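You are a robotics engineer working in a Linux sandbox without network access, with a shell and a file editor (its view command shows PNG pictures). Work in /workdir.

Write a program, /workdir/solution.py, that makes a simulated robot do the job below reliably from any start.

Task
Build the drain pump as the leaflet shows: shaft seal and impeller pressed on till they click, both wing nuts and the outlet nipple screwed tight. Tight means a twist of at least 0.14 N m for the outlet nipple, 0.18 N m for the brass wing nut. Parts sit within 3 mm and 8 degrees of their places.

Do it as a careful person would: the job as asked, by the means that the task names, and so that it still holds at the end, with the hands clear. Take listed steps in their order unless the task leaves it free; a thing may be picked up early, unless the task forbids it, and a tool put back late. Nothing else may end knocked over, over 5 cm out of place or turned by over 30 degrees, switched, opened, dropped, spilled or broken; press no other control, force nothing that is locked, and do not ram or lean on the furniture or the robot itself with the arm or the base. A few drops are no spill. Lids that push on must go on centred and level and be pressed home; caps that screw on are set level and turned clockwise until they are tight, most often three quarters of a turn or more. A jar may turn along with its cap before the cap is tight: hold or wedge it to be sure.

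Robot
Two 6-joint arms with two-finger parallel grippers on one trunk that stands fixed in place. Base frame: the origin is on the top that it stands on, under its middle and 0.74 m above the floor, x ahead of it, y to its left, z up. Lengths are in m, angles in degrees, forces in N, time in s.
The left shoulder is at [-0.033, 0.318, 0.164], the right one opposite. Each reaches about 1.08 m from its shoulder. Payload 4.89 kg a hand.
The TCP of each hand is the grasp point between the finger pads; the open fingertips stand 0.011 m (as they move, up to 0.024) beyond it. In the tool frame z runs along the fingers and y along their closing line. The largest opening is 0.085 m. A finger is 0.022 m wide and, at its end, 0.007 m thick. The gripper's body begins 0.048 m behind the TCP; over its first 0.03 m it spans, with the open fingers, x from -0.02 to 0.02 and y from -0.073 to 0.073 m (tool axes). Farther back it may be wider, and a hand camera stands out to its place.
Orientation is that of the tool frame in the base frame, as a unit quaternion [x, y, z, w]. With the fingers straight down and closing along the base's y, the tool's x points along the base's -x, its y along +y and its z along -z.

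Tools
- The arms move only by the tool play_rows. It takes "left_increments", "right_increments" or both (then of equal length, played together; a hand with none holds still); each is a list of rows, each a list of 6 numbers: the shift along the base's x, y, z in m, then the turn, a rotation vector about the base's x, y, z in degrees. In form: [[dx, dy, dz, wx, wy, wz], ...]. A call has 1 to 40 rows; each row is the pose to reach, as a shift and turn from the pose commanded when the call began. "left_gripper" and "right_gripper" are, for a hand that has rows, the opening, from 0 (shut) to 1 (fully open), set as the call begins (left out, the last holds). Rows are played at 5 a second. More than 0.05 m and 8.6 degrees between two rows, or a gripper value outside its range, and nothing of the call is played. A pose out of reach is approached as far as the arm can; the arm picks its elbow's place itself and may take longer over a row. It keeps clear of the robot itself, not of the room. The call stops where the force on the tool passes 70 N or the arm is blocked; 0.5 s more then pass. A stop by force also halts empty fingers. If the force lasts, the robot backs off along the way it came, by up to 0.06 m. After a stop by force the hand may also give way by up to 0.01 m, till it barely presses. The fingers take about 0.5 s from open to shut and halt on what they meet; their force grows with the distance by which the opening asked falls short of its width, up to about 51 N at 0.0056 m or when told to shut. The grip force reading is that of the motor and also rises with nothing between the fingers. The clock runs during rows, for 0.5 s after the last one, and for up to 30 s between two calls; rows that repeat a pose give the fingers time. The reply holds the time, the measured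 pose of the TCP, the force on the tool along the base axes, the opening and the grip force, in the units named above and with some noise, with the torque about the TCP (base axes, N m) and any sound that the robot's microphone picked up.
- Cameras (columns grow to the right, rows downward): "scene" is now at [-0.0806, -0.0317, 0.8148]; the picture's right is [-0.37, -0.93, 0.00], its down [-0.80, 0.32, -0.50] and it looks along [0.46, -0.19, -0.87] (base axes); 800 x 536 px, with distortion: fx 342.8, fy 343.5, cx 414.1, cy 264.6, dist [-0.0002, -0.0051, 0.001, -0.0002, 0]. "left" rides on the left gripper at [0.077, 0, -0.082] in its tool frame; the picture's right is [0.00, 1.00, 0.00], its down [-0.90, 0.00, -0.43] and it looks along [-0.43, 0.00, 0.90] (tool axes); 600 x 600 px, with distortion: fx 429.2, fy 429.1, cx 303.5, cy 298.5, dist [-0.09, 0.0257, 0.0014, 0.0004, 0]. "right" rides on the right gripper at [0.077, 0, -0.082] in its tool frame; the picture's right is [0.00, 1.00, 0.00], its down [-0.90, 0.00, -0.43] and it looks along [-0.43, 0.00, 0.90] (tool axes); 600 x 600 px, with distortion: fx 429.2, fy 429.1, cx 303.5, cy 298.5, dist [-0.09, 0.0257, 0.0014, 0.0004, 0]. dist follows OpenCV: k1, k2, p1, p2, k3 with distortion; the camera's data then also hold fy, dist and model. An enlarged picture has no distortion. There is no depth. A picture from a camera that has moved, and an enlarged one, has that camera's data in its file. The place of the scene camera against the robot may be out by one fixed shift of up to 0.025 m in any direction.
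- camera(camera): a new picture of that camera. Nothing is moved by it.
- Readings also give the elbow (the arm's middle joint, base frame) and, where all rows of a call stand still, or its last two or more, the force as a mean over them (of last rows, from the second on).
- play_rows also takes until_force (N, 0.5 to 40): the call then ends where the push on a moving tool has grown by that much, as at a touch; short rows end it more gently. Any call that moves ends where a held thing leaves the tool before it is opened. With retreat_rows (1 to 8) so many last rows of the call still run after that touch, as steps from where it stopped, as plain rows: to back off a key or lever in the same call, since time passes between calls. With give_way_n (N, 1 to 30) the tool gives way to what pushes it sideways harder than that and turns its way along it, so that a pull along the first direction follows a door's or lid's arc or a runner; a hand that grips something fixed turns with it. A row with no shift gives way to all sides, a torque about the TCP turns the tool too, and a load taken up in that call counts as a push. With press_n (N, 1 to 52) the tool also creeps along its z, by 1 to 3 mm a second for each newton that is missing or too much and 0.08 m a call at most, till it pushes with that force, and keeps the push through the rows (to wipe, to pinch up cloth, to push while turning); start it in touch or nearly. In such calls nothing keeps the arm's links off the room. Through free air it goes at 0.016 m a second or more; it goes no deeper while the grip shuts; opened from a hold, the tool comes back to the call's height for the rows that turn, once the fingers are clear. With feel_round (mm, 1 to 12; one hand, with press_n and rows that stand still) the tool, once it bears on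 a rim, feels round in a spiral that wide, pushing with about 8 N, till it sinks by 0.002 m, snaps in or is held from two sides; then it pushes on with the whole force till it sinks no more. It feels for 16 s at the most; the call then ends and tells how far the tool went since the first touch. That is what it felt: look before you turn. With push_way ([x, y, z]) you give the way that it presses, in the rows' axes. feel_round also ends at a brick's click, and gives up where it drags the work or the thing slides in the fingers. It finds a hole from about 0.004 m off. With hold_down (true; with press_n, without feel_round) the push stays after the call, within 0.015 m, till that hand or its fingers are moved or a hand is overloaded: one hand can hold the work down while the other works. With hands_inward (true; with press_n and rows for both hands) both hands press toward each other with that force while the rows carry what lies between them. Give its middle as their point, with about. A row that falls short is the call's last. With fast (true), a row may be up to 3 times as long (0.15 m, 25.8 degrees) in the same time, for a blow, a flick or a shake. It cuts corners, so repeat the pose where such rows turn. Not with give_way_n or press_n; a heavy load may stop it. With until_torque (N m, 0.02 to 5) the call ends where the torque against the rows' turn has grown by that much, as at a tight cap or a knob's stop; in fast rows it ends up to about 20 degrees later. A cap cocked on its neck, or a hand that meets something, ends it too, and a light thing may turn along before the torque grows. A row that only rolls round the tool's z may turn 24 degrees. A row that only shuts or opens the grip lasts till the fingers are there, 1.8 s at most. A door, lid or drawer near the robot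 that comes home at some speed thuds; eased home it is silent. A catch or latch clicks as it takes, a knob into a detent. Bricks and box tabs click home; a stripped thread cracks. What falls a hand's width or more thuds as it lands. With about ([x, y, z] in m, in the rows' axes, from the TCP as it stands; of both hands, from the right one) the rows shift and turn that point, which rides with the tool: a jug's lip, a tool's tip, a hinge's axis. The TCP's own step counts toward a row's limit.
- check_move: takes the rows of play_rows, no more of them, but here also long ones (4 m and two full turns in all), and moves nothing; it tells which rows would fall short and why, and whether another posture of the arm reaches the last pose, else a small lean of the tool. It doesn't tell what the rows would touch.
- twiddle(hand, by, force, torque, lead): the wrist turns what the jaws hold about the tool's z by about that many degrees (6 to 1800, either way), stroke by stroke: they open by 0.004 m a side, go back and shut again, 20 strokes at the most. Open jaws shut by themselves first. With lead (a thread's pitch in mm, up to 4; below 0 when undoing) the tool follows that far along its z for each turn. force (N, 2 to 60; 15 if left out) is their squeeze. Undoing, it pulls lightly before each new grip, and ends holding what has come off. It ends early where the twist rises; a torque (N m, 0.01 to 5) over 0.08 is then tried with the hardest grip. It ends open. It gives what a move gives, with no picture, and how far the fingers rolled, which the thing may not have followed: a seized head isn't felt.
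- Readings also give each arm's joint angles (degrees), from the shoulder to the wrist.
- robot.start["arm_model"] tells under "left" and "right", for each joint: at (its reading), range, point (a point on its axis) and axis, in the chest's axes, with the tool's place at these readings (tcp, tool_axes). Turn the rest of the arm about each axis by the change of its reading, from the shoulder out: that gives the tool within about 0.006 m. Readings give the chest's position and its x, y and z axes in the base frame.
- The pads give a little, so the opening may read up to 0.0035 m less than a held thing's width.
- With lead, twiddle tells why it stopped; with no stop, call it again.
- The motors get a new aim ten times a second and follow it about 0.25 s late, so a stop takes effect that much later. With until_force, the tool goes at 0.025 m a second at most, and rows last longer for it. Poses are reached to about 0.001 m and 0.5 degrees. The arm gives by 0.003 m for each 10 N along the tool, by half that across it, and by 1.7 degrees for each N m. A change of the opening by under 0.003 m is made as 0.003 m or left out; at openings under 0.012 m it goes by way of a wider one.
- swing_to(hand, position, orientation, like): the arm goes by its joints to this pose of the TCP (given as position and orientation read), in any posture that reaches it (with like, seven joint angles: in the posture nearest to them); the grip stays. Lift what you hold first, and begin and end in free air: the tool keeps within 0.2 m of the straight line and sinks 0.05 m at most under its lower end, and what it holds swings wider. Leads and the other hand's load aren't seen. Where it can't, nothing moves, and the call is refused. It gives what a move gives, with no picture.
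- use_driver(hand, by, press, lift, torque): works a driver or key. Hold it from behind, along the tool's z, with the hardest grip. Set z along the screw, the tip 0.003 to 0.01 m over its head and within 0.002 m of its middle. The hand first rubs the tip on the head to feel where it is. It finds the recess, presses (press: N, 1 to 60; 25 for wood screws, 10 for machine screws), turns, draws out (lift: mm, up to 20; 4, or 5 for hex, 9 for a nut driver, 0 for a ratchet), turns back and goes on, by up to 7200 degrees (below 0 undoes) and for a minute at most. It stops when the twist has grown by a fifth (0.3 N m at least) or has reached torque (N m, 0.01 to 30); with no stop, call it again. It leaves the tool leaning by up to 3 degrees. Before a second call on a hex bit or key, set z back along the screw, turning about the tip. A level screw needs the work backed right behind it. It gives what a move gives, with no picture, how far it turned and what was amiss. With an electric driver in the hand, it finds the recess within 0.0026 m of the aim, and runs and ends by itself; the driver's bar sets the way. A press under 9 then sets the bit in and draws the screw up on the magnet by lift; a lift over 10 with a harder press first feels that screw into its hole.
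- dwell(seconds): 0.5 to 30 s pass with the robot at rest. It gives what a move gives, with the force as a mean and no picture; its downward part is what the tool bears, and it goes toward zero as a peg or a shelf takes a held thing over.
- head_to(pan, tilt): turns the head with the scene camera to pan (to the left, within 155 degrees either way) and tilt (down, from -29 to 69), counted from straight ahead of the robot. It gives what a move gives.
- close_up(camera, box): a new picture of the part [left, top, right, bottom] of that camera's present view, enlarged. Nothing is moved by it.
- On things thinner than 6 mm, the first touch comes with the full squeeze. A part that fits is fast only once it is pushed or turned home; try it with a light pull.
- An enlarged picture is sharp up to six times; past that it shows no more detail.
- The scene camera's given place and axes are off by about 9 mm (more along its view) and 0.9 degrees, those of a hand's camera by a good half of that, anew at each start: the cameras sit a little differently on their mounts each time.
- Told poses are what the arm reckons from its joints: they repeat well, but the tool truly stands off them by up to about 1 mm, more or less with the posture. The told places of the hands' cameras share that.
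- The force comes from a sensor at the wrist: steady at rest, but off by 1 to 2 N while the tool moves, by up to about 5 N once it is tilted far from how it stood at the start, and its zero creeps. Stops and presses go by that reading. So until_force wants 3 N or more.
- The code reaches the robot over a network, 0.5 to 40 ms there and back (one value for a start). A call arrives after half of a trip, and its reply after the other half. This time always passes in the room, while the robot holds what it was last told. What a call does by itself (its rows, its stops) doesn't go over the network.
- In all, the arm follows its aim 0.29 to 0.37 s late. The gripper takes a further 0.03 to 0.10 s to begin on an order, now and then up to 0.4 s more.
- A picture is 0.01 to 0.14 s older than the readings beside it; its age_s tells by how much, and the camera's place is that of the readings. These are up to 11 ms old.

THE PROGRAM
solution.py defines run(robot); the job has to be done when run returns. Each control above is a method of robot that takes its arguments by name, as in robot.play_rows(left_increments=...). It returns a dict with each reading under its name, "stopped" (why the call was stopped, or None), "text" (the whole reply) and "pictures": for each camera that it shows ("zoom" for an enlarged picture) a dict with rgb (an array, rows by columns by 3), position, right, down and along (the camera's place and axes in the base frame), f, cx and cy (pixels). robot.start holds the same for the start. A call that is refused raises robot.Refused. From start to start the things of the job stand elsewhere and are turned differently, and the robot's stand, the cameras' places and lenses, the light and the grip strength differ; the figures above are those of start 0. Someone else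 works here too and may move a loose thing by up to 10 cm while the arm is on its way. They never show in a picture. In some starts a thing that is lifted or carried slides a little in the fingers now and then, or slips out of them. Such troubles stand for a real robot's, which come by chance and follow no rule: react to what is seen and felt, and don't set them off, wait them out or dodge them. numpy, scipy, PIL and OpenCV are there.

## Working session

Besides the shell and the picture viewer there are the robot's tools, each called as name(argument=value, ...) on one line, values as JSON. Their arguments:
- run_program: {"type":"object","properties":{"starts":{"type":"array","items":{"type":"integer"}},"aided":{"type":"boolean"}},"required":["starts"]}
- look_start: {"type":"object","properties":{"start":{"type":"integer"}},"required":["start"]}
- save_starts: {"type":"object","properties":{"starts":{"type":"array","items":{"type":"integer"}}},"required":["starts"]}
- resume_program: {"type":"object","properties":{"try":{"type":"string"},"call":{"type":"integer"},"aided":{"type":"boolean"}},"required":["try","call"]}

Start 0 reads:
clock: 0.0
left_position: [0.3837, -0.0591, 0.3076]
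left_orientation: [0.0, 1.0, 0.0, 0.0]
left_wrist_force: [0.0, 0.0, 0.0]
left_ft_torque: [0.0, 0.0, 0.0]
left_width: 0.0851
left_grip_force: 0.1
left_joint angles: [42.5, 9.8, 0.0, 85.1, 94.9, 90.0, 42.5]
left_elbow: [0.1081, 0.366, 0.5829]
right_position: [0.3061, -0.7793, 0.2717]
right_orientation: [0.0, 1.0, 0.0, 0.0]
right_wrist_force: [0.0, 0.0, 0.0]
right_ft_torque: [0.0, 0.0, 0.0]
right_width: 0.0851
right_grip_force: 0.0
right_joint angles: [-73.5, -9.7, 0.0, 109.8, 100.1, 90.0, -73.5]
right_elbow: [0.046, -0.3492, 0.5831]
chest position: [0.0, 0.0001, 0.164]
chest axes: [[1.0, -0.0002, 0.0], [0.0002, 1.0, 0.0], [0.0, 0.0, 1.0]]
head pan, tilt: [-21.8, 60.0]
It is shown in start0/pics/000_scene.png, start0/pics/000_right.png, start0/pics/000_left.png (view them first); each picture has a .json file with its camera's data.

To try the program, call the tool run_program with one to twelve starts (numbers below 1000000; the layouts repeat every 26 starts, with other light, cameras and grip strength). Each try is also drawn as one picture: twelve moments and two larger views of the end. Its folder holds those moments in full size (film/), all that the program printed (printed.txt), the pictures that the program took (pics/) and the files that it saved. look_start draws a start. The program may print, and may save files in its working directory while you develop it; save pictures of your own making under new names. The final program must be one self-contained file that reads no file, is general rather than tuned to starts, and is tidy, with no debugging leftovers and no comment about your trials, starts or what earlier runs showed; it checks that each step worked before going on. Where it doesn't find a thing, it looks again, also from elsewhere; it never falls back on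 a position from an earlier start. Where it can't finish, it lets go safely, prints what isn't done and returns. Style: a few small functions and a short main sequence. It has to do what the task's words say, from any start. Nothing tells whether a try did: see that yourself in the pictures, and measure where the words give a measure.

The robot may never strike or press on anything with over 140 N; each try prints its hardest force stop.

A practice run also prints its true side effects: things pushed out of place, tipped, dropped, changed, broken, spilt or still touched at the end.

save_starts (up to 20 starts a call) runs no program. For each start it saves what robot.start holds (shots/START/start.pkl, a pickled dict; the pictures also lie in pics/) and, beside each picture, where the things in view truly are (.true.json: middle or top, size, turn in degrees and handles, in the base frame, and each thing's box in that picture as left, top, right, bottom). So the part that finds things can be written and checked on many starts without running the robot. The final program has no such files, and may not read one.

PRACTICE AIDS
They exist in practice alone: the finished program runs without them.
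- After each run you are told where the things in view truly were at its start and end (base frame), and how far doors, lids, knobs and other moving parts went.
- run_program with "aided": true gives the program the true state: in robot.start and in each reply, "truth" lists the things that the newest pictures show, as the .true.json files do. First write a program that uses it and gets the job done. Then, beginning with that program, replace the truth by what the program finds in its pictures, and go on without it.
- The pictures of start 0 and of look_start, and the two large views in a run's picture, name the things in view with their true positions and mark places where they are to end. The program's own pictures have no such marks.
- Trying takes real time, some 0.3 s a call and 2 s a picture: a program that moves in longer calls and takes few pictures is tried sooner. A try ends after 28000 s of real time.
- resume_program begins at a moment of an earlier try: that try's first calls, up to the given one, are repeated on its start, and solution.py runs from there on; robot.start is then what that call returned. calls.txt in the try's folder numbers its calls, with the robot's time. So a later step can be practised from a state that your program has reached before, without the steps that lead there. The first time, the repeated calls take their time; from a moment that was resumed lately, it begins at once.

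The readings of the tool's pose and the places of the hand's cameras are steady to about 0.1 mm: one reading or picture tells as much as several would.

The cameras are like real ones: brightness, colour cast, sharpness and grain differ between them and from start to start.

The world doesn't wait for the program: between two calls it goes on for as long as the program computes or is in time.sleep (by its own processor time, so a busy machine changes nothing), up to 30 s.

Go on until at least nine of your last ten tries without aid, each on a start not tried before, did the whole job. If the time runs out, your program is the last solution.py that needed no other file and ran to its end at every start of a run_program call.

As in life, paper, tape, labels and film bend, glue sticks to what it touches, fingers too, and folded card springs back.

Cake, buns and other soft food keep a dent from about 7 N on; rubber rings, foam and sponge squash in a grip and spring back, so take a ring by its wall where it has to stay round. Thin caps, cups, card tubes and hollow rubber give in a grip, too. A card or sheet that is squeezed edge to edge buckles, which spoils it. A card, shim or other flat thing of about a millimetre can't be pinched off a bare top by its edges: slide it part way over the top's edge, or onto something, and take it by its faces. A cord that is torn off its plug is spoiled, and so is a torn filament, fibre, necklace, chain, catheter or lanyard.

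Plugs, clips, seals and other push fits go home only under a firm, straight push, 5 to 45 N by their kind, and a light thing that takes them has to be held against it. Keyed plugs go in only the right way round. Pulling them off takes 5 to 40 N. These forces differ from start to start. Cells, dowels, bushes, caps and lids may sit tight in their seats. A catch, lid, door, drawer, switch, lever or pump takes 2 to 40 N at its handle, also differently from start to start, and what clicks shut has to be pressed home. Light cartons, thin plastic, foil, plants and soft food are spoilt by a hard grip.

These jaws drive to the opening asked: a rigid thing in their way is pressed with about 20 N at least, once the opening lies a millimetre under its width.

```bash
cd /workdir; ls -laR . | head -50; for f in start0/pics/*.json; do echo $f; cat $f; echo; done; nproc; python3 -V; python3 -c "import cv2,scipy,numpy;print(cv2.__version__,scipy.__version__,numpy.__version__)"
```

```text
.:
total 16
drwxr-xr-x  4 agent agent 4096 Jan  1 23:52 .
drwxr-xr-x 22 root  root  4096 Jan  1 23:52 ..
drwxr-xr-x  2 agent agent 4096 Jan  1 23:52 pics
drwxr-xr-x  3 agent agent 4096 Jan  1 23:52 start0

./pics:
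total 8
drwxr-xr-x 2 agent agent 4096 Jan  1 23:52 .
drwxr-xr-x 4 agent agent 4096 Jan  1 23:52 ..

./start0:
total 12
drwxr-xr-x 3 agent agent 4096 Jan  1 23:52 .
drwxr-xr-x 4 agent agent 4096 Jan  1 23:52 ..
drwxr-xr-x 2 agent agent 4096 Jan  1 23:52 pics

./start0/pics:
total 1640
drwxr-xr-x 2 agent agent   4096 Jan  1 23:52 .
drwxr-xr-x 3 agent agent   4096 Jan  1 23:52 ..
-rw-r--r-- 1 agent agent    272 Jan  1  1970 000_left.json
-rw-r--r-- 1 agent agent 601827 Jan  1  1970 000_left.png
-rw-r--r-- 1 agent agent    274 Jan  1  1970 000_right.json
-rw-r--r-- 1 agent agent 494832 Jan  1  1970 000_right.png
-rw-r--r-- 1 agent agent    280 Jan  1  1970 000_scene.json
-rw-r--r-- 1 agent agent 559876 Jan  1  1970 000_scene.png
start0/pics/000_left.json
{"position": [0.3071, -0.0588, 0.3876], "right": [0.0006, 1.0, -0.0006], "down": [0.903, -0.0003, 0.4295], "along": [0.4295, -0.0008, -0.903], "f": 429.2, "cx": 303.5, "cy": 298.5, "fy": 429.1, "dist": [-0.09, 0.0257, 0.0014, 0.0004, 0], "model": "radial", "age_s": 0.068}
start0/pics/000_right.json
{"position": [0.2291, -0.7791, 0.3533], "right": [0.0005, 1.0, -0.0005], "down": [0.9032, -0.0002, 0.4291], "along": [0.4291, -0.0006, -0.9032], "f": 429.2, "cx": 303.5, "cy": 298.5, "fy": 429.1, "dist": [-0.09, 0.0257, 0.0014, 0.0004, 0], "model": "radial", "age_s": 0.091}
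start0/pics/000_scene.json
{"position": [-0.0806, -0.0317, 0.8148], "right": [-0.3714, -0.9285, 0.0], "down": [-0.8044, 0.3218, -0.4995], "along": [0.4637, -0.1855, -0.8663], "f": 342.8, "cx": 414.1, "cy": 264.6, "fy": 343.5, "dist": [-0.0002, -0.0051, 0.001, -0.0002, 0], "model": "radial", "age_s": 0.082}
2
Python 3.13.15
4.12.0 1.16.1 2.3.5
```

View /workdir/start0/pics/000_scene.png

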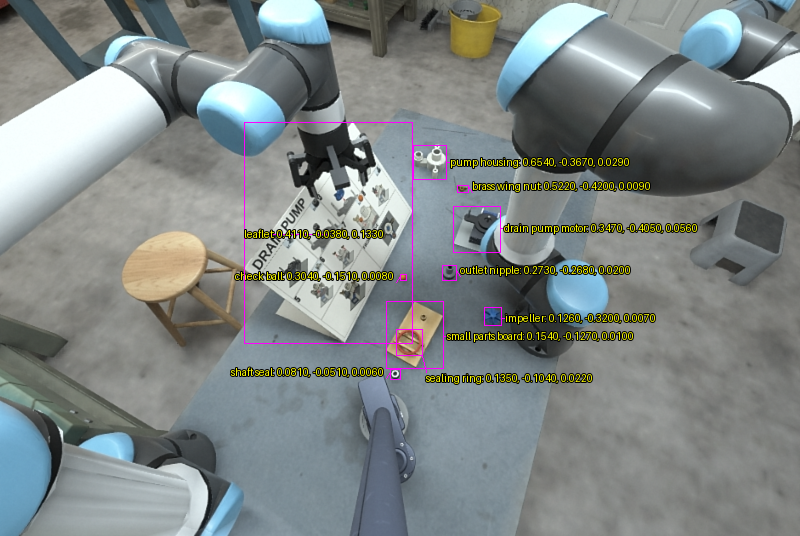

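View /workdir/start0/pics/000_right.png

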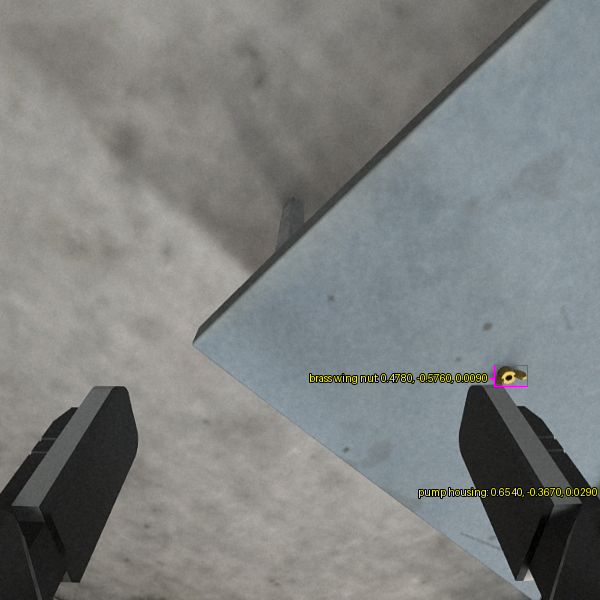

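View /workdir/start0/pics/000_left.png

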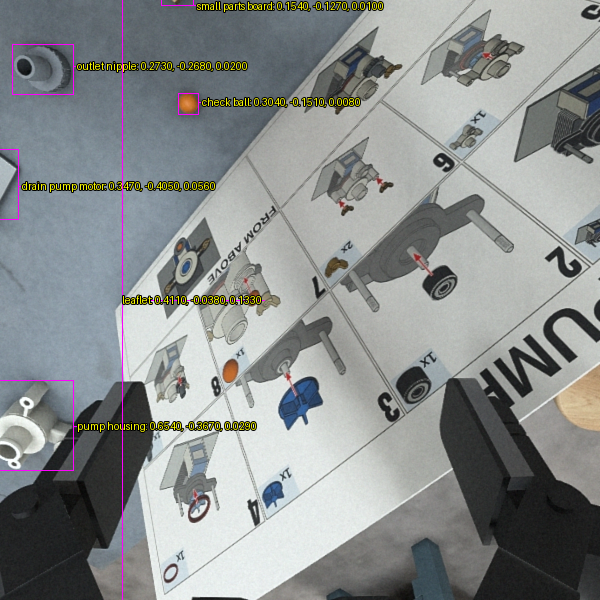

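save_starts(starts=[0,1,2,3,4,5,6,7,8,9,10,11,12])

```text
shots/0: start.pkl, pics/000_scene.true.json, pics/000_right.true.json, pics/000_left.true.json
shots/1: start.pkl, pics/000_scene.true.json, pics/000_right.true.json, pics/000_left.true.json
shots/2: start.pkl, pics/000_scene.true.json, pics/000_right.true.json, pics/000_left.true.json
shots/3: start.pkl, pics/000_scene.true.json, pics/000_right.true.json, pics/000_left.true.json
shots/4: start.pkl, pics/000_scene.true.json, pics/000_right.true.json, pics/000_left.true.json
shots/5: start.pkl, pics/000_scene.true.json, pics/000_right.true.json, pics/000_left.true.json
shots/6: start.pkl, pics/000_scene.true.json, pics/000_right.true.json, pics/000_left.true.json
shots/7: start.pkl, pics/000_scene.true.json, pics/000_right.true.json, pics/000_left.true.json
shots/8: start.pkl, pics/000_scene.true.json, pics/000_right.true.json, pics/000_left.true.json
shots/9: start.pkl, pics/000_scene.true.json, pics/000_right.true.json, pics/000_left.true.json
shots/10: start.pkl, pics/000_scene.true.json, pics/000_right.true.json, pics/000_left.true.json
shots/11: start.pkl, pics/000_scene.true.json, pics/000_right.true.json, pics/000_left.true.json
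shots/12: start.pkl, pics/000_scene.true.json, pics/000_right.true.json, pics/000_left.true.json
```

```bash
cd /workdir; ls -R shots | head -40; cat shots/0/*.true.json shots/0/pics/*.true.json 2>/dev/null | head -200; pip list 2>/dev/null
```

```text
shots:
0
1
10
11
12
2
3
4
5
6
7
8
9

shots/0:
pics
start.pkl

shots/0/pics:
000_left.json
000_left.png
000_left.true.json
000_right.json
000_right.png
000_right.true.json
000_scene.json
000_scene.png
000_scene.true.json

shots/1:
pics
start.pkl

shots/1/pics:
000_left.json
000_left.png
000_left.true.json
000_right.json
000_right.png
{"time_s": 0.0, "things": [{"name": "drain pump motor", "centre": [0.347, -0.405, 0.056], "size": [0.14, 0.11, 0.111], "yaw": 48.0, "tilt": 0, "foot_top_z": [0.0, 0.111], "box": [-9, 149, 18, 219]}, {"name": "sealing ring", "centre": [0.135, -0.104, 0.022], "size": [0.058, 0.058, 0.005], "yaw": -50.0, "tilt": 0, "foot_top_z": [0.019, 0.024]}, {"name": "pump housing", "centre": [0.654, -0.367, 0.029], "size": [0.12, 0.101, 0.058], "yaw": 154.0, "tilt": 0, "foot_top_z": [0.0, 0.058], "box": [-8, 380, 73, 470]}, {"name": "check ball", "centre": [0.304, -0.151, 0.008], "size": [0.016, 0.016, 0.016], "yaw": -94.0, "tilt": 0, "foot_top_z": [0.0, 0.016], "box": [178, 93, 198, 114]}, {"name": "shaft seal", "centre": [0.081, -0.051, 0.006], "size": [0.02, 0.02, 0.012], "yaw": 116.0, "tilt": 0, "foot_top_z": [0.0, 0.012]}, {"name": "impeller", "centre": [0.126, -0.32, 0.007], "size": [0.042, 0.042, 0.014], "yaw": -23.0, "tilt": 0, "foot_top_z": [0.0, 0.014]}, {"name": "brass wing nut", "centre": [0.522, -0.42, 0.009], "size": [0.032, 0.015, 0.018], "yaw": 57.0, "tilt": 0, "foot_top_z": [0.0, 0.018]}, {"name": "brass wing nut", "centre": [0.478, -0.576, 0.009], "size": [0.032, 0.015, 0.018], "yaw": 113.0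, "tilt": 0, "foot_top_z": [0.0, 0.018]}, {"name": "outlet nipple", "centre": [0.273, -0.268, 0.02], "size": [0.034, 0.034, 0.04], "yaw": -44.0, "tilt": 0, "foot_top_z": [0.0, 0.04], "box": [12, 44, 73, 94]}, {"name": "leaflet", "centre": [0.411, -0.038, 0.133], "size": [0.42, 0.193, 0.265], "yaw": -43.0, "tilt": 0, "foot_top_z": [0.0, 0.265], "box": [122, -11, 610, 610]}, {"name": "small parts board", "centre": [0.154, -0.127, 0.01], "size": [0.14, 0.08, 0.019], "yaw": -50.0, "tilt": 0, "foot_top_z": [0.0, 0.019], "box": [161, -13, 193, 5]}]}{"time_s": 0.0, "things": [{"name": "drain pump motor", "centre": [0.347, -0.405, 0.056], "size": [0.14, 0.11, 0.111], "yaw": 48.0, "tilt": 0, "foot_top_z": [0.0, 0.111]}, {"name": "sealing ring", "centre": [0.135, -0.104, 0.022], "size": [0.058, 0.058, 0.005], "yaw": -50.0, "tilt": 0, "foot_top_z": [0.019, 0.024]}, {"name": "pump housing", "centre": [0.654, -0.367, 0.029], "size": [0.12, 0.101, 0.058], "yaw": 154.0, "tilt": 0, "foot_top_z": [0.0, 0.058], "box": [602, 473, 615, 511]}, {"name": "check ball", "centre": [0.304, -0.151, 0.008], "size": [0.016, 0.016, 0.016], "yaw": -94.0, "tilt": 0, "foot_top_z": [0.0, 0.016]}, {"name": "shaft seal", "centre": [0.081, -0.051, 0.006], "size": [0.02, 0.02, 0.012], "yaw": 116.0, "tilt": 0, "foot_top_z": [0.0, 0.012]}, {"name": "impeller", "centre": [0.126, -0.32, 0.007], "size": [0.042, 0.042, 0.014], "yaw": -23.0, "tilt": 0, "foot_top_z": [0.0, 0.014]}, {"name": "brass wing nut", "centre": [0.522, -0.42, 0.009], "size": [0.032, 0.015, 0.018], "yaw": 57.0, "tilt": 0, "foot_top_z": [0.0, 0.018]}, {"name": "brass wing nut", "centre": [0.478, -0.576, 0.009], "size": [0.032, 0.015, 0.018], "yaw": 113.0, "tilt": 0, "foot_top_z": [0.0, 0.018], "box": [494, 365, 527, 386]}, {"name": "outlet nipple",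 "centre": [0.273, -0.268, 0.02], "size": [0.034, 0.034, 0.04], "yaw": -44.0, "tilt": 0, "foot_top_z": [0.0, 0.04]}, {"name": "leaflet", "centre": [0.411, -0.038, 0.133], "size": [0.42, 0.193, 0.265], "yaw": -43.0, "tilt": 0, "foot_top_z": [0.0, 0.265]}, {"name": "small parts board", "centre": [0.154, -0.127, 0.01], "size": [0.14, 0.08, 0.019], "yaw": -50.0, "tilt": 0, "foot_top_z": [0.0, 0.019]}]}{"time_s": 0.0, "things": [{"name": "drain pump motor", "centre": [0.347, -0.405, 0.056], "size": [0.14, 0.11, 0.111], "yaw": 48.0, "tilt": 0, "foot_top_z": [0.0, 0.111], "box": [453, 206, 500, 252]}, {"name": "sealing ring", "centre": [0.135, -0.104, 0.022], "size": [0.058, 0.058, 0.005], "yaw": -50.0, "tilt": 0, "foot_top_z": [0.019, 0.024], "box": [396, 329, 422, 355]}, {"name": "pump housing", "centre": [0.654, -0.367, 0.029], "size": [0.12, 0.101, 0.058], "yaw": 154.0, "tilt": 0, "foot_top_z": [0.0, 0.058], "box": [413, 145, 446, 179]}, {"name": "check ball", "centre": [0.304, -0.151, 0.008], "size": [0.016, 0.016, 0.016], "yaw": -94.0, "tilt": 0, "foot_top_z": [0.0, 0.016], "box": [400, 274, 406, 280]}, {"name": "shaft seal", "centre": [0.081, -0.051, 0.006], "size": [0.02, 0.02, 0.012], "yaw": 116.0, "tilt": 0, "foot_top_z": [0.0, 0.012], "box": [390, 369, 400, 379]}, {"name": "impeller", "centre": [0.126, -0.32, 0.007], "size": [0.042, 0.042, 0.014], "yaw": -23.0, "tilt": 0, "foot_top_z": [0.0, 0.014], "box": [484, 307, 501, 325]}, {"name": "brass wing nut", "centre": [0.522, -0.42, 0.009], "size": [0.032, 0.015, 0.018], "yaw": 57.0, "tilt": 0, "foot_top_z": [0.0, 0.018], "box": [457, 185, 468, 192]}, {"name": "brass wing nut", "centre": [0.478, -0.576, 0.009], "size": [0.032, 0.015, 0.018], "yaw": 113.0, "tilt": 0, "foot_top_z": [0.0, 0.018]}, {"name": "outlet nipple",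 "centre": [0.273, -0.268, 0.02], "size": [0.034, 0.034, 0.04], "yaw": -44.0, "tilt": 0, "foot_top_z": [0.0, 0.04], "box": [442, 265, 456, 280]}, {"name": "leaflet", "centre": [0.411, -0.038, 0.133], "size": [0.42, 0.193, 0.265], "yaw": -43.0, "tilt": 0, "foot_top_z": [0.0, 0.265], "box": [244, 122, 412, 343]}, {"name": "small parts board", "centre": [0.154, -0.127, 0.01], "size": [0.14, 0.08, 0.019], "yaw": -50.0, "tilt": 0, "foot_top_z": [0.0, 0.019], "box": [386, 301, 443, 368]}]}
```

save_starts(starts=[13,14,15,16,17,18,19,20,21,22,23,24,25])

```text
shots/13: start.pkl, pics/000_scene.true.json, pics/000_right.true.json, pics/000_left.true.json
shots/14: start.pkl, pics/000_scene.true.json, pics/000_right.true.json, pics/000_left.true.json
shots/15: start.pkl, pics/000_scene.true.json, pics/000_right.true.json, pics/000_left.true.json
shots/16: start.pkl, pics/000_scene.true.json, pics/000_right.true.json, pics/000_left.true.json
shots/17: start.pkl, pics/000_scene.true.json, pics/000_right.true.json, pics/000_left.true.json
shots/18: start.pkl, pics/000_scene.true.json, pics/000_right.true.json, pics/000_left.true.json
shots/19: start.pkl, pics/000_scene.true.json, pics/000_right.true.json, pics/000_left.true.json
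shots/20: start.pkl, pics/000_scene.true.json, pics/000_right.true.json, pics/000_left.true.json
shots/21: start.pkl, pics/000_scene.true.json, pics/000_right.true.json, pics/000_left.true.json
shots/22: start.pkl, pics/000_scene.true.json, pics/000_right.true.json, pics/000_left.true.json
shots/23: start.pkl, pics/000_scene.true.json, pics/000_right.true.json, pics/000_left.true.json
shots/24: start.pkl, pics/000_scene.true.json, pics/000_right.true.json, pics/000_left.true.json
shots/25: start.pkl, pics/000_scene.true.json, pics/000_right.true.json, pics/000_left.true.json
```

```bash
cd /workdir; cat > tools_show.py <<'E'
import json,pickle,numpy as np
for s in range(26):
    t=json.load(open(f'shots/{s}/pics/000_scene.true.json'))['things']
    st=pickle.load(open(f'shots/{s}/start.pkl','rb'))
    print('==',s,'L',st['left_position'],'R',st['right_position'],st.get('head pan, tilt'), st['pictures']['scene']['position'])
    print('   '+'; '.join(f"{x['name'].split()[-1]} {x['centre'][0]:.2f},{x['centre'][1]:.2f},{x['centre'][2]:.3f} y{x['yaw']:.0f}"+(f" T{x['tilt']}" if x['tilt'] else '') for x in t))
    if s==0:
        for k,v in st.items():
            if k!='pictures': print(k,':',v)
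        print({k:(v if k!='rgb' else v.shape) for k,v in st['pictures']['left'].items()})
E
python3 tools_show.py
```

```text
== 0 L [0.3837, -0.0591, 0.3076] R [0.3061, -0.7793, 0.2717] [-21.8, 60.0] [-0.0806 -0.0317  0.8148]
   motor 0.35,-0.41,0.056 y48; ring 0.14,-0.10,0.022 y-50; housing 0.65,-0.37,0.029 y154; ball 0.30,-0.15,0.008 y-94; seal 0.08,-0.05,0.006 y116; impeller 0.13,-0.32,0.007 y-23; nut 0.52,-0.42,0.009 y57; nut 0.48,-0.58,0.009 y113; nipple 0.27,-0.27,0.020 y-44; leaflet 0.41,-0.04,0.133 y-43; board 0.15,-0.13,0.010 y-50
stopped : None
text : clock: 0.0
left_position: [0.3837, -0.0591, 0.3076]
left_orientation: [0.0, 1.0, 0.0, 0.0]
left_wrist_force: [0.0, 0.0, 0.0]
left_ft_torque: [0.0, 0.0, 0.0]
left_width: 0.0851
left_grip_force: 0.1
left_joint angles: [42.5, 9.8, 0.0, 85.1, 94.9, 90.0, 42.5]
left_elbow: [0.1081, 0.366, 0.5829]
right_position: [0.3061, -0.7793, 0.2717]
right_orientation: [0.0, 1.0, 0.0, 0.0]
right_wrist_force: [0.0, 0.0, 0.0]
right_ft_torque: [0.0, 0.0, 0.0]
right_width: 0.0851
right_grip_force: 0.0
right_joint angles: [-73.5, -9.7, 0.0, 109.8, 100.1, 90.0, -73.5]
right_elbow: [0.046, -0.3492, 0.5831]
chest position: [0.0, 0.0001, 0.164]
chest axes: [[1.0, -0.0002, 0.0], [0.0002, 1.0, 0.0], [0.0, 0.0, 1.0]]
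head pan, tilt: [-21.8, 60.0]
clock : 0.0
left_position : [0.3837, -0.0591, 0.3076]
left_orientation : [0.0, 1.0, 0.0, 0.0]
left_wrist_force : [0.0, 0.0, 0.0]
left_ft_torque : [0.0, 0.0, 0.0]
left_width : 0.0851
left_grip_force : 0.1
left_joint angles : [42.5, 9.8, 0.0, 85.1, 94.9, 90.0, 42.5]
left_elbow : [0.1081, 0.366, 0.5829]
right_position : [0.3061, -0.7793, 0.2717]
right_orientation : [0.0, 1.0, 0.0, 0.0]
right_wrist_force : [0.0, 0.0, 0.0]
right_ft_torque : [0.0, 0.0, 0.0]
right_width : 0.0851
right_grip_force : 0.0
right_joint angles : [-73.5, -9.7, 0.0, 109.8, 100.1, 90.0, -73.5]
right_elbow : [0.046, -0.3492, 0.5831]
chest position : [0.0, 0.0001, 0.164]
chest axes : [[1.0, -0.0002, 0.0], [0.0002, 1.0, 0.0], [0.0, 0.0, 1.0]]
head pan, tilt : [-21.8, 60.0]
arm_model : {'left': {'at': [42.54, 9.75, 0.0, 85.13, 94.87, 90.01, 42.54], 'range': [[-170.0, 170.0], [-95.0, 112.0], [0.0, 0.0], [2.0, 164.0], [-66.0, 273.0], [-170.0, 170.0], [-175.0, 175.0]], 'point': [[0.06, 0.42, 0.0], [-0.0333, 0.3183, 0.0], [-0.0333, 0.3183, 0.0], [0.1083, 0.3662, 0.4189], [0.3961, 0.1021, 0.3855], [0.3102, 0.0085, 0.3855], [0.3839, -0.059, 0.2855]], 'axis': [[0.0, 0.0, -1.0], [0.6761, 0.7368, 0.0], [0.0, 0.0, 0.0], [0.6761, 0.7368, 0.0], [-0.6761, -0.7368, 0.0], [0.7368, -0.6761, -0.0003], [0.0001, -0.0003, 1.0]], 'slides': [False, False, False, False, False, False, False], 'tcp': [0.3839, -0.059, 0.1434], 'tool_axes': [[-1.0, -0.0001, 0.0001], [-0.0001, 1.0, 0.0003], [-0.0001, 0.0003, -1.0]]}, 'right': {'at': [-73.47, -9.68, 0.0, 109.84, 100.14, 90.01, -73.45], 'range': [[-170.0, 170.0], [-95.0, 112.0], [0.0, 0.0], [2.0, 164.0], [-66.0, 273.0], [-170.0, 170.0], [-175.0, 175.0]], 'point': [[0.06, -0.42, 0.0], [0.1923, -0.3807, 0.0], [0.1923, -0.3807, 0.0], [0.0464, -0.3495, 0.419], [0.1562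, -0.7194, 0.3499], [0.2779, -0.6832, 0.3499], [0.3064, -0.7791, 0.2499]], 'axis': [[0.0, 0.0, 1.0], [0.9587, 0.2846, 0.0], [0.0, 0.0, 0.0], [0.9587, 0.2846, 0.0], [-0.9587, -0.2846, 0.0], [-0.2846, 0.9587, 0.0002], [-0.0003, 0.0001, -1.0]], 'slides': [False, False, False, False, False, False, False], 'tcp': [0.3063, -0.7791, 0.1078], 'tool_axes': [[-1.0, 0.0003, 0.0003], [0.0003, 1.0, 0.0001], [-0.0003, 0.0001, -1.0]]}}
{'position': array([ 0.3071, -0.0588,  0.3876]), 'right': array([ 6.e-04,  1.e+00, -6.e-04]), 'down': array([ 9.030e-01, -3.000e-04,  4.295e-01]), 'along': array([ 4.295e-01, -8.000e-04, -9.030e-01]), 'f': 429.2, 'cx': 303.5, 'cy': 298.5, 'fy': 429.1, 'dist': array([-0.09  ,  0.0257,  0.0014,  0.0004,  0.    ]), 'model': 'radial', 'age_s': 0.068, 'rgb': (600, 600, 3)}
== 1 L [0.561, -0.0012, 0.33] R [0.2999, -0.7731, 0.3442] [-39.6, 63.9] [-0.0993 -0.0502  0.8093]
   motor 0.34,-0.41,0.056 y113; ring 0.08,-0.12,0.022 y-26; housing 0.66,-0.45,0.029 y126; ball 0.16,0.02,0.008 y-65; seal 0.33,-0.20,0.006 y156; impeller 0.16,-0.25,0.007 y117; nut 0.41,-0.61,0.009 y-123; nut 0.47,-0.57,0.009 y-33; nipple 0.26,-0.31,0.020 y-124; leaflet 0.48,-0.11,0.133 y-44
== 2 L [0.4745, -0.0024, 0.2953] R [0.142, -0.7875, 0.3213] [-37.2, 63.2] [-0.0963 -0.0483  0.8102]
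   motor 0.31,-0.34,0.056 y-43; ring 0.18,-0.01,0.022 y-44; housing 0.52,-0.48,0.029 y-7; ball 0.07,-0.28,0.008 y179; seal 0.02,-0.22,0.006 y-21; impeller 0.18,-0.25,0.007 y117; nut 0.57,-0.63,0.009 y1; nut 0.32,-0.48,0.009 y155; nipple 0.14,-0.33,0.020 y-69; leaflet 0.50,-0.17,0.133 y-47; board 0.21,-0.03,0.010 y-44
== 3 L [0.3839, -0.0592, 0.3572] R [0.1637, -0.8042, 0.3067] [-31.3, 55.3] [-0.0803 -0.0484  0.8221]
   motor 0.26,-0.52,0.056 y-168; ring 0.16,-0.15,0.022 y-57; housing 0.65,-0.38,0.029 y-148; ball 0.10,-0.11,0.008 y-120; seal 0.29,-0.37,0.006 y-63; impeller 0.26,-0.27,0.007 y143; nut 0.36,-0.33,0.009 y168; nut 0.37,-0.47,0.009 y-39; nipple 0.53,-0.51,0.020 y-137; leaflet 0.41,-0.09,0.133 y-42; board 0.18,-0.18,0.010 y-57
== 4 L [0.4361, 0.5515, 0.3748] R [0.387, 0.0352, 0.3415] [12.1, 68.2] [-0.0909  0.0149  0.8037]
   motor 0.22,0.00,0.056 y109; ring -0.05,-0.22,0.022 y86; housing 0.01,0.15,0.029 y-113; ball 0.14,-0.12,0.008 y-85; seal 0.13,0.12,0.006 y4; impeller 0.08,-0.18,0.007 y168; nut 0.03,0.28,0.009 y-79; nut 0.19,0.14,0.009 y52; nipple 0.13,0.21,0.020 y129
== 5 L [0.4697, -0.0712, 0.2665] R [0.4015, -0.6243, 0.364] [-52.9, 55.7] [-0.1041 -0.0739  0.8215]
   motor 0.30,-0.38,0.056 y29; ring 0.10,-0.20,0.022 y-53; housing 0.60,-0.57,0.029 y-98; ball 0.26,-0.13,0.008 y177; seal 0.30,-0.03,0.006 y-131; impeller 0.20,-0.31,0.007 y-18; nut 0.41,-0.42,0.009 y-97; nut 0.45,-0.47,0.009 y49; nipple 0.41,-0.30,0.020 y-75; leaflet 0.52,-0.18,0.133 y-40
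== 6 L [0.3854, -0.0482, 0.3289] R [0.5199, -0.5366, 0.2857] [-24.1, 59.3] [-0.0809 -0.0354  0.8159]
   motor 0.30,-0.25,0.056 y129; ring 0.15,-0.09,0.022 y-45; housing 0.71,-0.51,0.029 y-88; ball 0.25,-0.08,0.008 y-33; seal 0.20,0.01,0.006 y-78; impeller 0.00,-0.20,0.007 y-4; nut 0.49,-0.55,0.009 y145; nut 0.53,-0.39,0.009 y-164; nipple 0.34,-0.41,0.020 y-74; leaflet 0.46,-0.09,0.133 y-42; board 0.17,-0.11,0.010 y-45
== 7 L [0.4704, -0.0605, 0.2857] R [0.3892, -0.4494, 0.3178] [-30.0, 60.5] [-0.0867 -0.0424  0.8141]
   motor 0.35,-0.42,0.056 y39; ring 0.10,-0.07,0.022 y-54; housing 0.52,-0.53,0.029 y-18; ball 0.22,-0.18,0.008 y40; seal 0.18,0.02,0.006 y-175; impeller 0.32,-0.28,0.007 y58; nut 0.47,-0.37,0.009 y158; nut 0.41,-0.65,0.009 y130; nipple 0.37,-0.57,0.020 y-144; leaflet 0.48,-0.13,0.133 y-41
== 8 L [0.3869, -0.035, 0.3632] R [0.4994, -0.17, 0.272] [-49.1, 58.3] [-0.1021 -0.0668  0.8174]
   motor 0.17,-0.29,0.056 y-38; ring 0.16,-0.01,0.022 y-48; ball 0.28,-0.21,0.008 y155; impeller 0.38,-0.26,0.007 y-51; nipple 0.47,-0.39,0.020 y142; leaflet 0.47,-0.09,0.133 y-43; board 0.18,-0.04,0.010 y-48
== 9 L [0.4655, -0.0912, 0.3039] R [0.4036, -0.4414, 0.3465] [-35.8, 60.1] [-0.0907 -0.0499  0.8147]
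   motor 0.33,-0.36,0.056 y132; ring 0.13,-0.04,0.022 y-19; housing 0.71,-0.49,0.029 y93; ball 0.05,-0.07,0.008 y-82; seal 0.29,-0.17,0.006 y108; impeller 0.26,-0.23,0.007 y89; nut 0.48,-0.42,0.009 y-117; nut 0.54,-0.50,0.009 y58; nipple 0.46,-0.35,0.020 y-52; leaflet 0.52,-0.18,0.133 y-47; board 0.16,-0.05,0.010 y-19
== 10 L [0.4395, 0.5359, 0.3105] R [0.4739, 0.0336, 0.2907] [6.3, 71.8] [-0.0966  0.0071  0.7995]
   motor 0.20,0.08,0.056 y-93; ring -0.03,-0.26,0.022 y53; housing 0.17,0.30,0.029 y-104; ball 0.10,-0.04,0.008 y-38; seal 0.27,-0.13,0.006 y167; impeller 0.17,-0.10,0.007 y59; nut 0.10,0.02,0.009 y97; nut 0.04,0.28,0.009 y162; nipple 0.07,0.13,0.020 y-49
== 11 L [0.4716, -0.0547, 0.2821] R [0.6535, -0.2821, 0.2824] [-18.6, 67.2] [-0.0912 -0.0231  0.8048]
   motor 0.14,-0.28,0.056 y-106; ring -0.04,0.18,0.022 y-18; housing 0.37,-0.29,0.029 y137; impeller -0.09,-0.22,0.007 y60; nut 0.26,-0.14,0.009 y-39; nut 0.26,-0.38,0.009 y-112; nipple 0.07,-0.15,0.020 y-65; leaflet 0.32,0.05,0.133 y-51
== 12 L [0.3846, -0.055, 0.3692] R [0.4518, -0.6713, 0.3636] [-34.2, 59.7] [-0.0888 -0.0484  0.8152]
   motor 0.24,-0.42,0.056 y75; ring 0.16,-0.19,0.022 y-63; housing 0.44,-0.55,0.029 y-112; ball 0.10,0.00,0.008 y14; seal 0.27,-0.15,0.006 y-173; impeller 0.46,-0.35,0.007 y175; nut 0.72,-0.58,0.009 y34; nut 0.57,-0.49,0.009 y-138; nipple 0.55,-0.41,0.020 y12; leaflet 0.50,-0.12,0.133 y-48
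== 13 L [0.3848, -0.0518, 0.3411] R [0.3025, -0.7754, 0.3707] [-14.3, 64.2] [-0.0843 -0.0193  0.8088]
   motor 0.23,-0.17,0.056 y-34; ring 0.06,0.14,0.022 y-69; housing 0.59,-0.35,0.029 y-31; ball 0.14,-0.29,0.008 y30; seal 0.09,-0.14,0.006 y-89; impeller 0.16,-0.04,0.007 y38; nut 0.11,-0.25,0.009 y-111; nut 0.43,-0.40,0.009 y-98; leaflet 0.41,-0.03,0.133 y-48
== 14 L [0.4719, -0.0521, 0.2784] R [0.3161, -0.7894, 0.3534] [-53.2, 61.0] [-0.1097 -0.0672  0.8134]
   motor 0.38,-0.49,0.056 y-21; ring 0.09,-0.07,0.022 y-63; housing 0.71,-0.51,0.029 y172; ball 0.13,-0.27,0.008 y-134; seal 0.23,-0.14,0.006 y83; impeller 0.28,-0.35,0.007 y1; nut 0.34,-0.32,0.009 y177; nut 0.43,-0.71,0.009 y122; nipple 0.54,-0.53,0.020 y144; leaflet 0.49,-0.15,0.133 y-44
== 15 L [0.561, -0.0003, 0.3166] R [0.3852, -0.5163, 0.3151] [-20.9, 60.2] [-0.0804 -0.0303  0.8145]
   motor 0.30,-0.28,0.056 y-157; ring 0.12,-0.06,0.022 y-46; housing 0.56,-0.55,0.029 y-21; ball 0.08,-0.13,0.008 y126; seal 0.13,-0.31,0.006 y-120; impeller 0.28,0.09,0.007 y-99; nut 0.44,-0.48,0.009 y111; nut 0.52,-0.72,0.009 y-147; leaflet 0.47,-0.14,0.133 y-43
== 16 L [0.4742, -0.0211, 0.2958] R [0.1717, -0.8119, 0.3625] [-35.7, 58.7] [-0.0887 -0.0511  0.8168]
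   motor 0.38,-0.54,0.056 y49; ring 0.13,-0.10,0.022 y-20; housing 0.58,-0.57,0.029 y159; ball 0.27,-0.23,0.008 y101; seal 0.28,-0.38,0.006 y59; impeller 0.06,-0.30,0.007 y-48; nut 0.28,-0.28,0.009 y-99; nut 0.38,-0.33,0.009 y-25; nipple 0.67,-0.42,0.020 y2; leaflet 0.52,-0.15,0.133 y-40; board 0.16,-0.11,0.010 y-20
== 17 L [0.4654, -0.094, 0.3062] R [0.3263, -0.4565, 0.2965] [-37.5, 60.5] [-0.0929 -0.0516  0.814 ]
   motor 0.26,-0.41,0.056 y144; ring 0.07,-0.10,0.022 y-16; housing 0.58,-0.47,0.029 y-116; ball 0.31,-0.16,0.008 y73; seal 0.20,-0.17,0.006 y173; impeller 0.19,-0.26,0.007 y-115; nut 0.44,-0.34,0.009 y119; nut 0.38,-0.62,0.009 y125; nipple 0.66,-0.59,0.020 y-80; leaflet 0.47,-0.11,0.133 y-42
== 18 L [0.3846, -0.0529, 0.3238] R [0.2926, -0.374, 0.3618] [-30.1, 58.0] [-0.0831 -0.0445  0.8178]
   motor 0.23,-0.31,0.056 y-145; ring 0.16,-0.09,0.022 y-58; housing 0.68,-0.45,0.029 y-97; ball 0.41,-0.31,0.008 y-145; seal 0.43,-0.36,0.006 y5; impeller 0.09,-0.18,0.007 y155; nut 0.49,-0.49,0.009 y138; nut 0.34,-0.45,0.009 y28; nipple 0.57,-0.55,0.020 y-118; leaflet 0.51,-0.15,0.133 y-35; board 0.17,-0.11,0.010 y-58
== 19 L [0.3883, -0.009, 0.2718] R [0.3482, -0.4972, 0.2829] [-28.3, 59.0] [-0.0832 -0.0414  0.8164]
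   motor 0.21,-0.34,0.056 y-106; ring 0.13,-0.06,0.022 y-9; housing 0.66,-0.52,0.029 y134; ball 0.26,-0.44,0.008 y-28; seal 0.21,-0.18,0.006 y35; nut 0.48,-0.41,0.009 y-123; nut 0.32,-0.40,0.009 y27; nipple 0.60,-0.61,0.020 y172; leaflet 0.52,-0.16,0.133 y-41; board 0.16,-0.06,0.010 y-9
== 20 L [0.3866, -0.0378, 0.3419] R [0.3048, -0.7779, 0.3063] [-26.6, 58.8] [-0.0817 -0.0391  0.8167]
   motor 0.32,-0.33,0.056 y59; ring 0.16,-0.08,0.022 y-42; housing 0.51,-0.40,0.029 y68; ball 0.15,0.01,0.008 y35; seal 0.24,-0.19,0.006 y-92; impeller 0.18,-0.21,0.007 y135; nut 0.69,-0.56,0.009 y30; nut 0.29,-0.52,0.009 y54; nipple 0.36,-0.64,0.020 y35; leaflet 0.50,-0.11,0.133 y-45; board 0.18,-0.10,0.010 y-42
== 21 L [0.4738, -0.0249, 0.2863] R [0.2576, -0.6491, 0.3615] [-41.9, 54.8] [-0.09   -0.0628  0.8229]
   motor 0.25,-0.39,0.056 y-81; ring 0.15,-0.09,0.022 y-53; housing 0.71,-0.43,0.029 y-61; ball 0.24,-0.06,0.008 y-29; seal 0.24,-0.23,0.006 y-57; impeller -0.04,-0.29,0.007 y-57; nut 0.54,-0.45,0.009 y-119; nut 0.40,-0.43,0.009 y-20; nipple 0.29,-0.59,0.020 y-122; leaflet 0.52,-0.15,0.133 y-41; board 0.17,-0.11,0.010 y-53
== 22 L [0.4673, -0.0832, 0.3616] R [0.3815, -0.5888, 0.3521] [-43.6, 56.6] [-0.0939 -0.0629  0.8201]
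   motor 0.32,-0.35,0.056 y-163; ring 0.16,-0.09,0.022 y-60; housing 0.62,-0.54,0.029 y1; ball 0.29,-0.20,0.008 y-163; seal 0.05,-0.16,0.006 y-27; impeller 0.13,-0.23,0.007 y-80; nut 0.47,-0.73,0.009 y33; nut 0.66,-0.67,0.009 y-141; nipple 0.47,-0.49,0.020 y79; leaflet 0.51,-0.17,0.133 y-43
== 23 L [0.4704, -0.0646, 0.2769] R [0.3498, -0.8995, 0.3619] [-34.2, 58.3] [-0.087  -0.0497  0.8173]
   motor 0.35,-0.29,0.056 y106; ring 0.17,-0.14,0.022 y-35; housing 0.45,-0.50,0.029 y-48; ball 0.23,-0.13,0.017 y40; seal 0.27,-0.37,0.006 y-142; impeller 0.19,-0.33,0.007 y39; nut 0.53,-0.70,0.009 y150; nut 0.60,-0.64,0.009 y30; nipple 0.45,-0.64,0.020 y-49; leaflet 0.50,-0.10,0.133 y-42; board 0.20,-0.15,0.010 y-35
== 24 L [0.3848, -0.0495, 0.2662] R [0.4353, -0.5075, 0.2874] [-36.5, 59.8] [-0.091  -0.0512  0.8151]
   motor 0.34,-0.31,0.056 y165; ring 0.12,-0.07,0.022 y-35; housing 0.63,-0.53,0.029 y-86; ball 0.30,-0.15,0.008 y-139; seal 0.14,-0.30,0.006 y-23; impeller 0.04,-0.13,0.007 y142; nut 0.23,-0.24,0.009 y18; nut 0.39,-0.69,0.009 y-85; nipple 0.45,-0.47,0.020 y129; leaflet 0.50,-0.12,0.133 y-42; board 0.15,-0.08,0.010 y-35
== 25 L [0.561, -0.0045, 0.3385] R [0.547, -0.5741, 0.3288] [-25.2, 58.9] [-0.0809 -0.0372  0.8166]
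   motor 0.22,-0.37,0.056 y-124; ring 0.24,-0.13,0.022 y-47; housing 0.69,-0.46,0.029 y92; ball 0.11,0.01,0.008 y-169; impeller 0.01,-0.31,0.007 y113; nut 0.45,-0.58,0.009 y-6; nut 0.58,-0.56,0.009 y-8; nipple 0.39,-0.52,0.020 y83; leaflet 0.48,-0.10,0.133 y-43
```

```bash
cd /workdir; mkdir -p v; python3 - <<'E'
from PIL import Image
for k,ss in enumerate([[1,2,3,4,5,8],[10,11,13,19,23,25]]):
    W=Image.new('RGB',(1600,536*3))
    for i,s in enumerate(ss):
        W.paste(Image.open(f'shots/{s}/pics/000_scene.png'),((i%2)*800,(i//2)*536))
    W.save(f'v/sc{k}.png')
E
```

```text
(no output)
```

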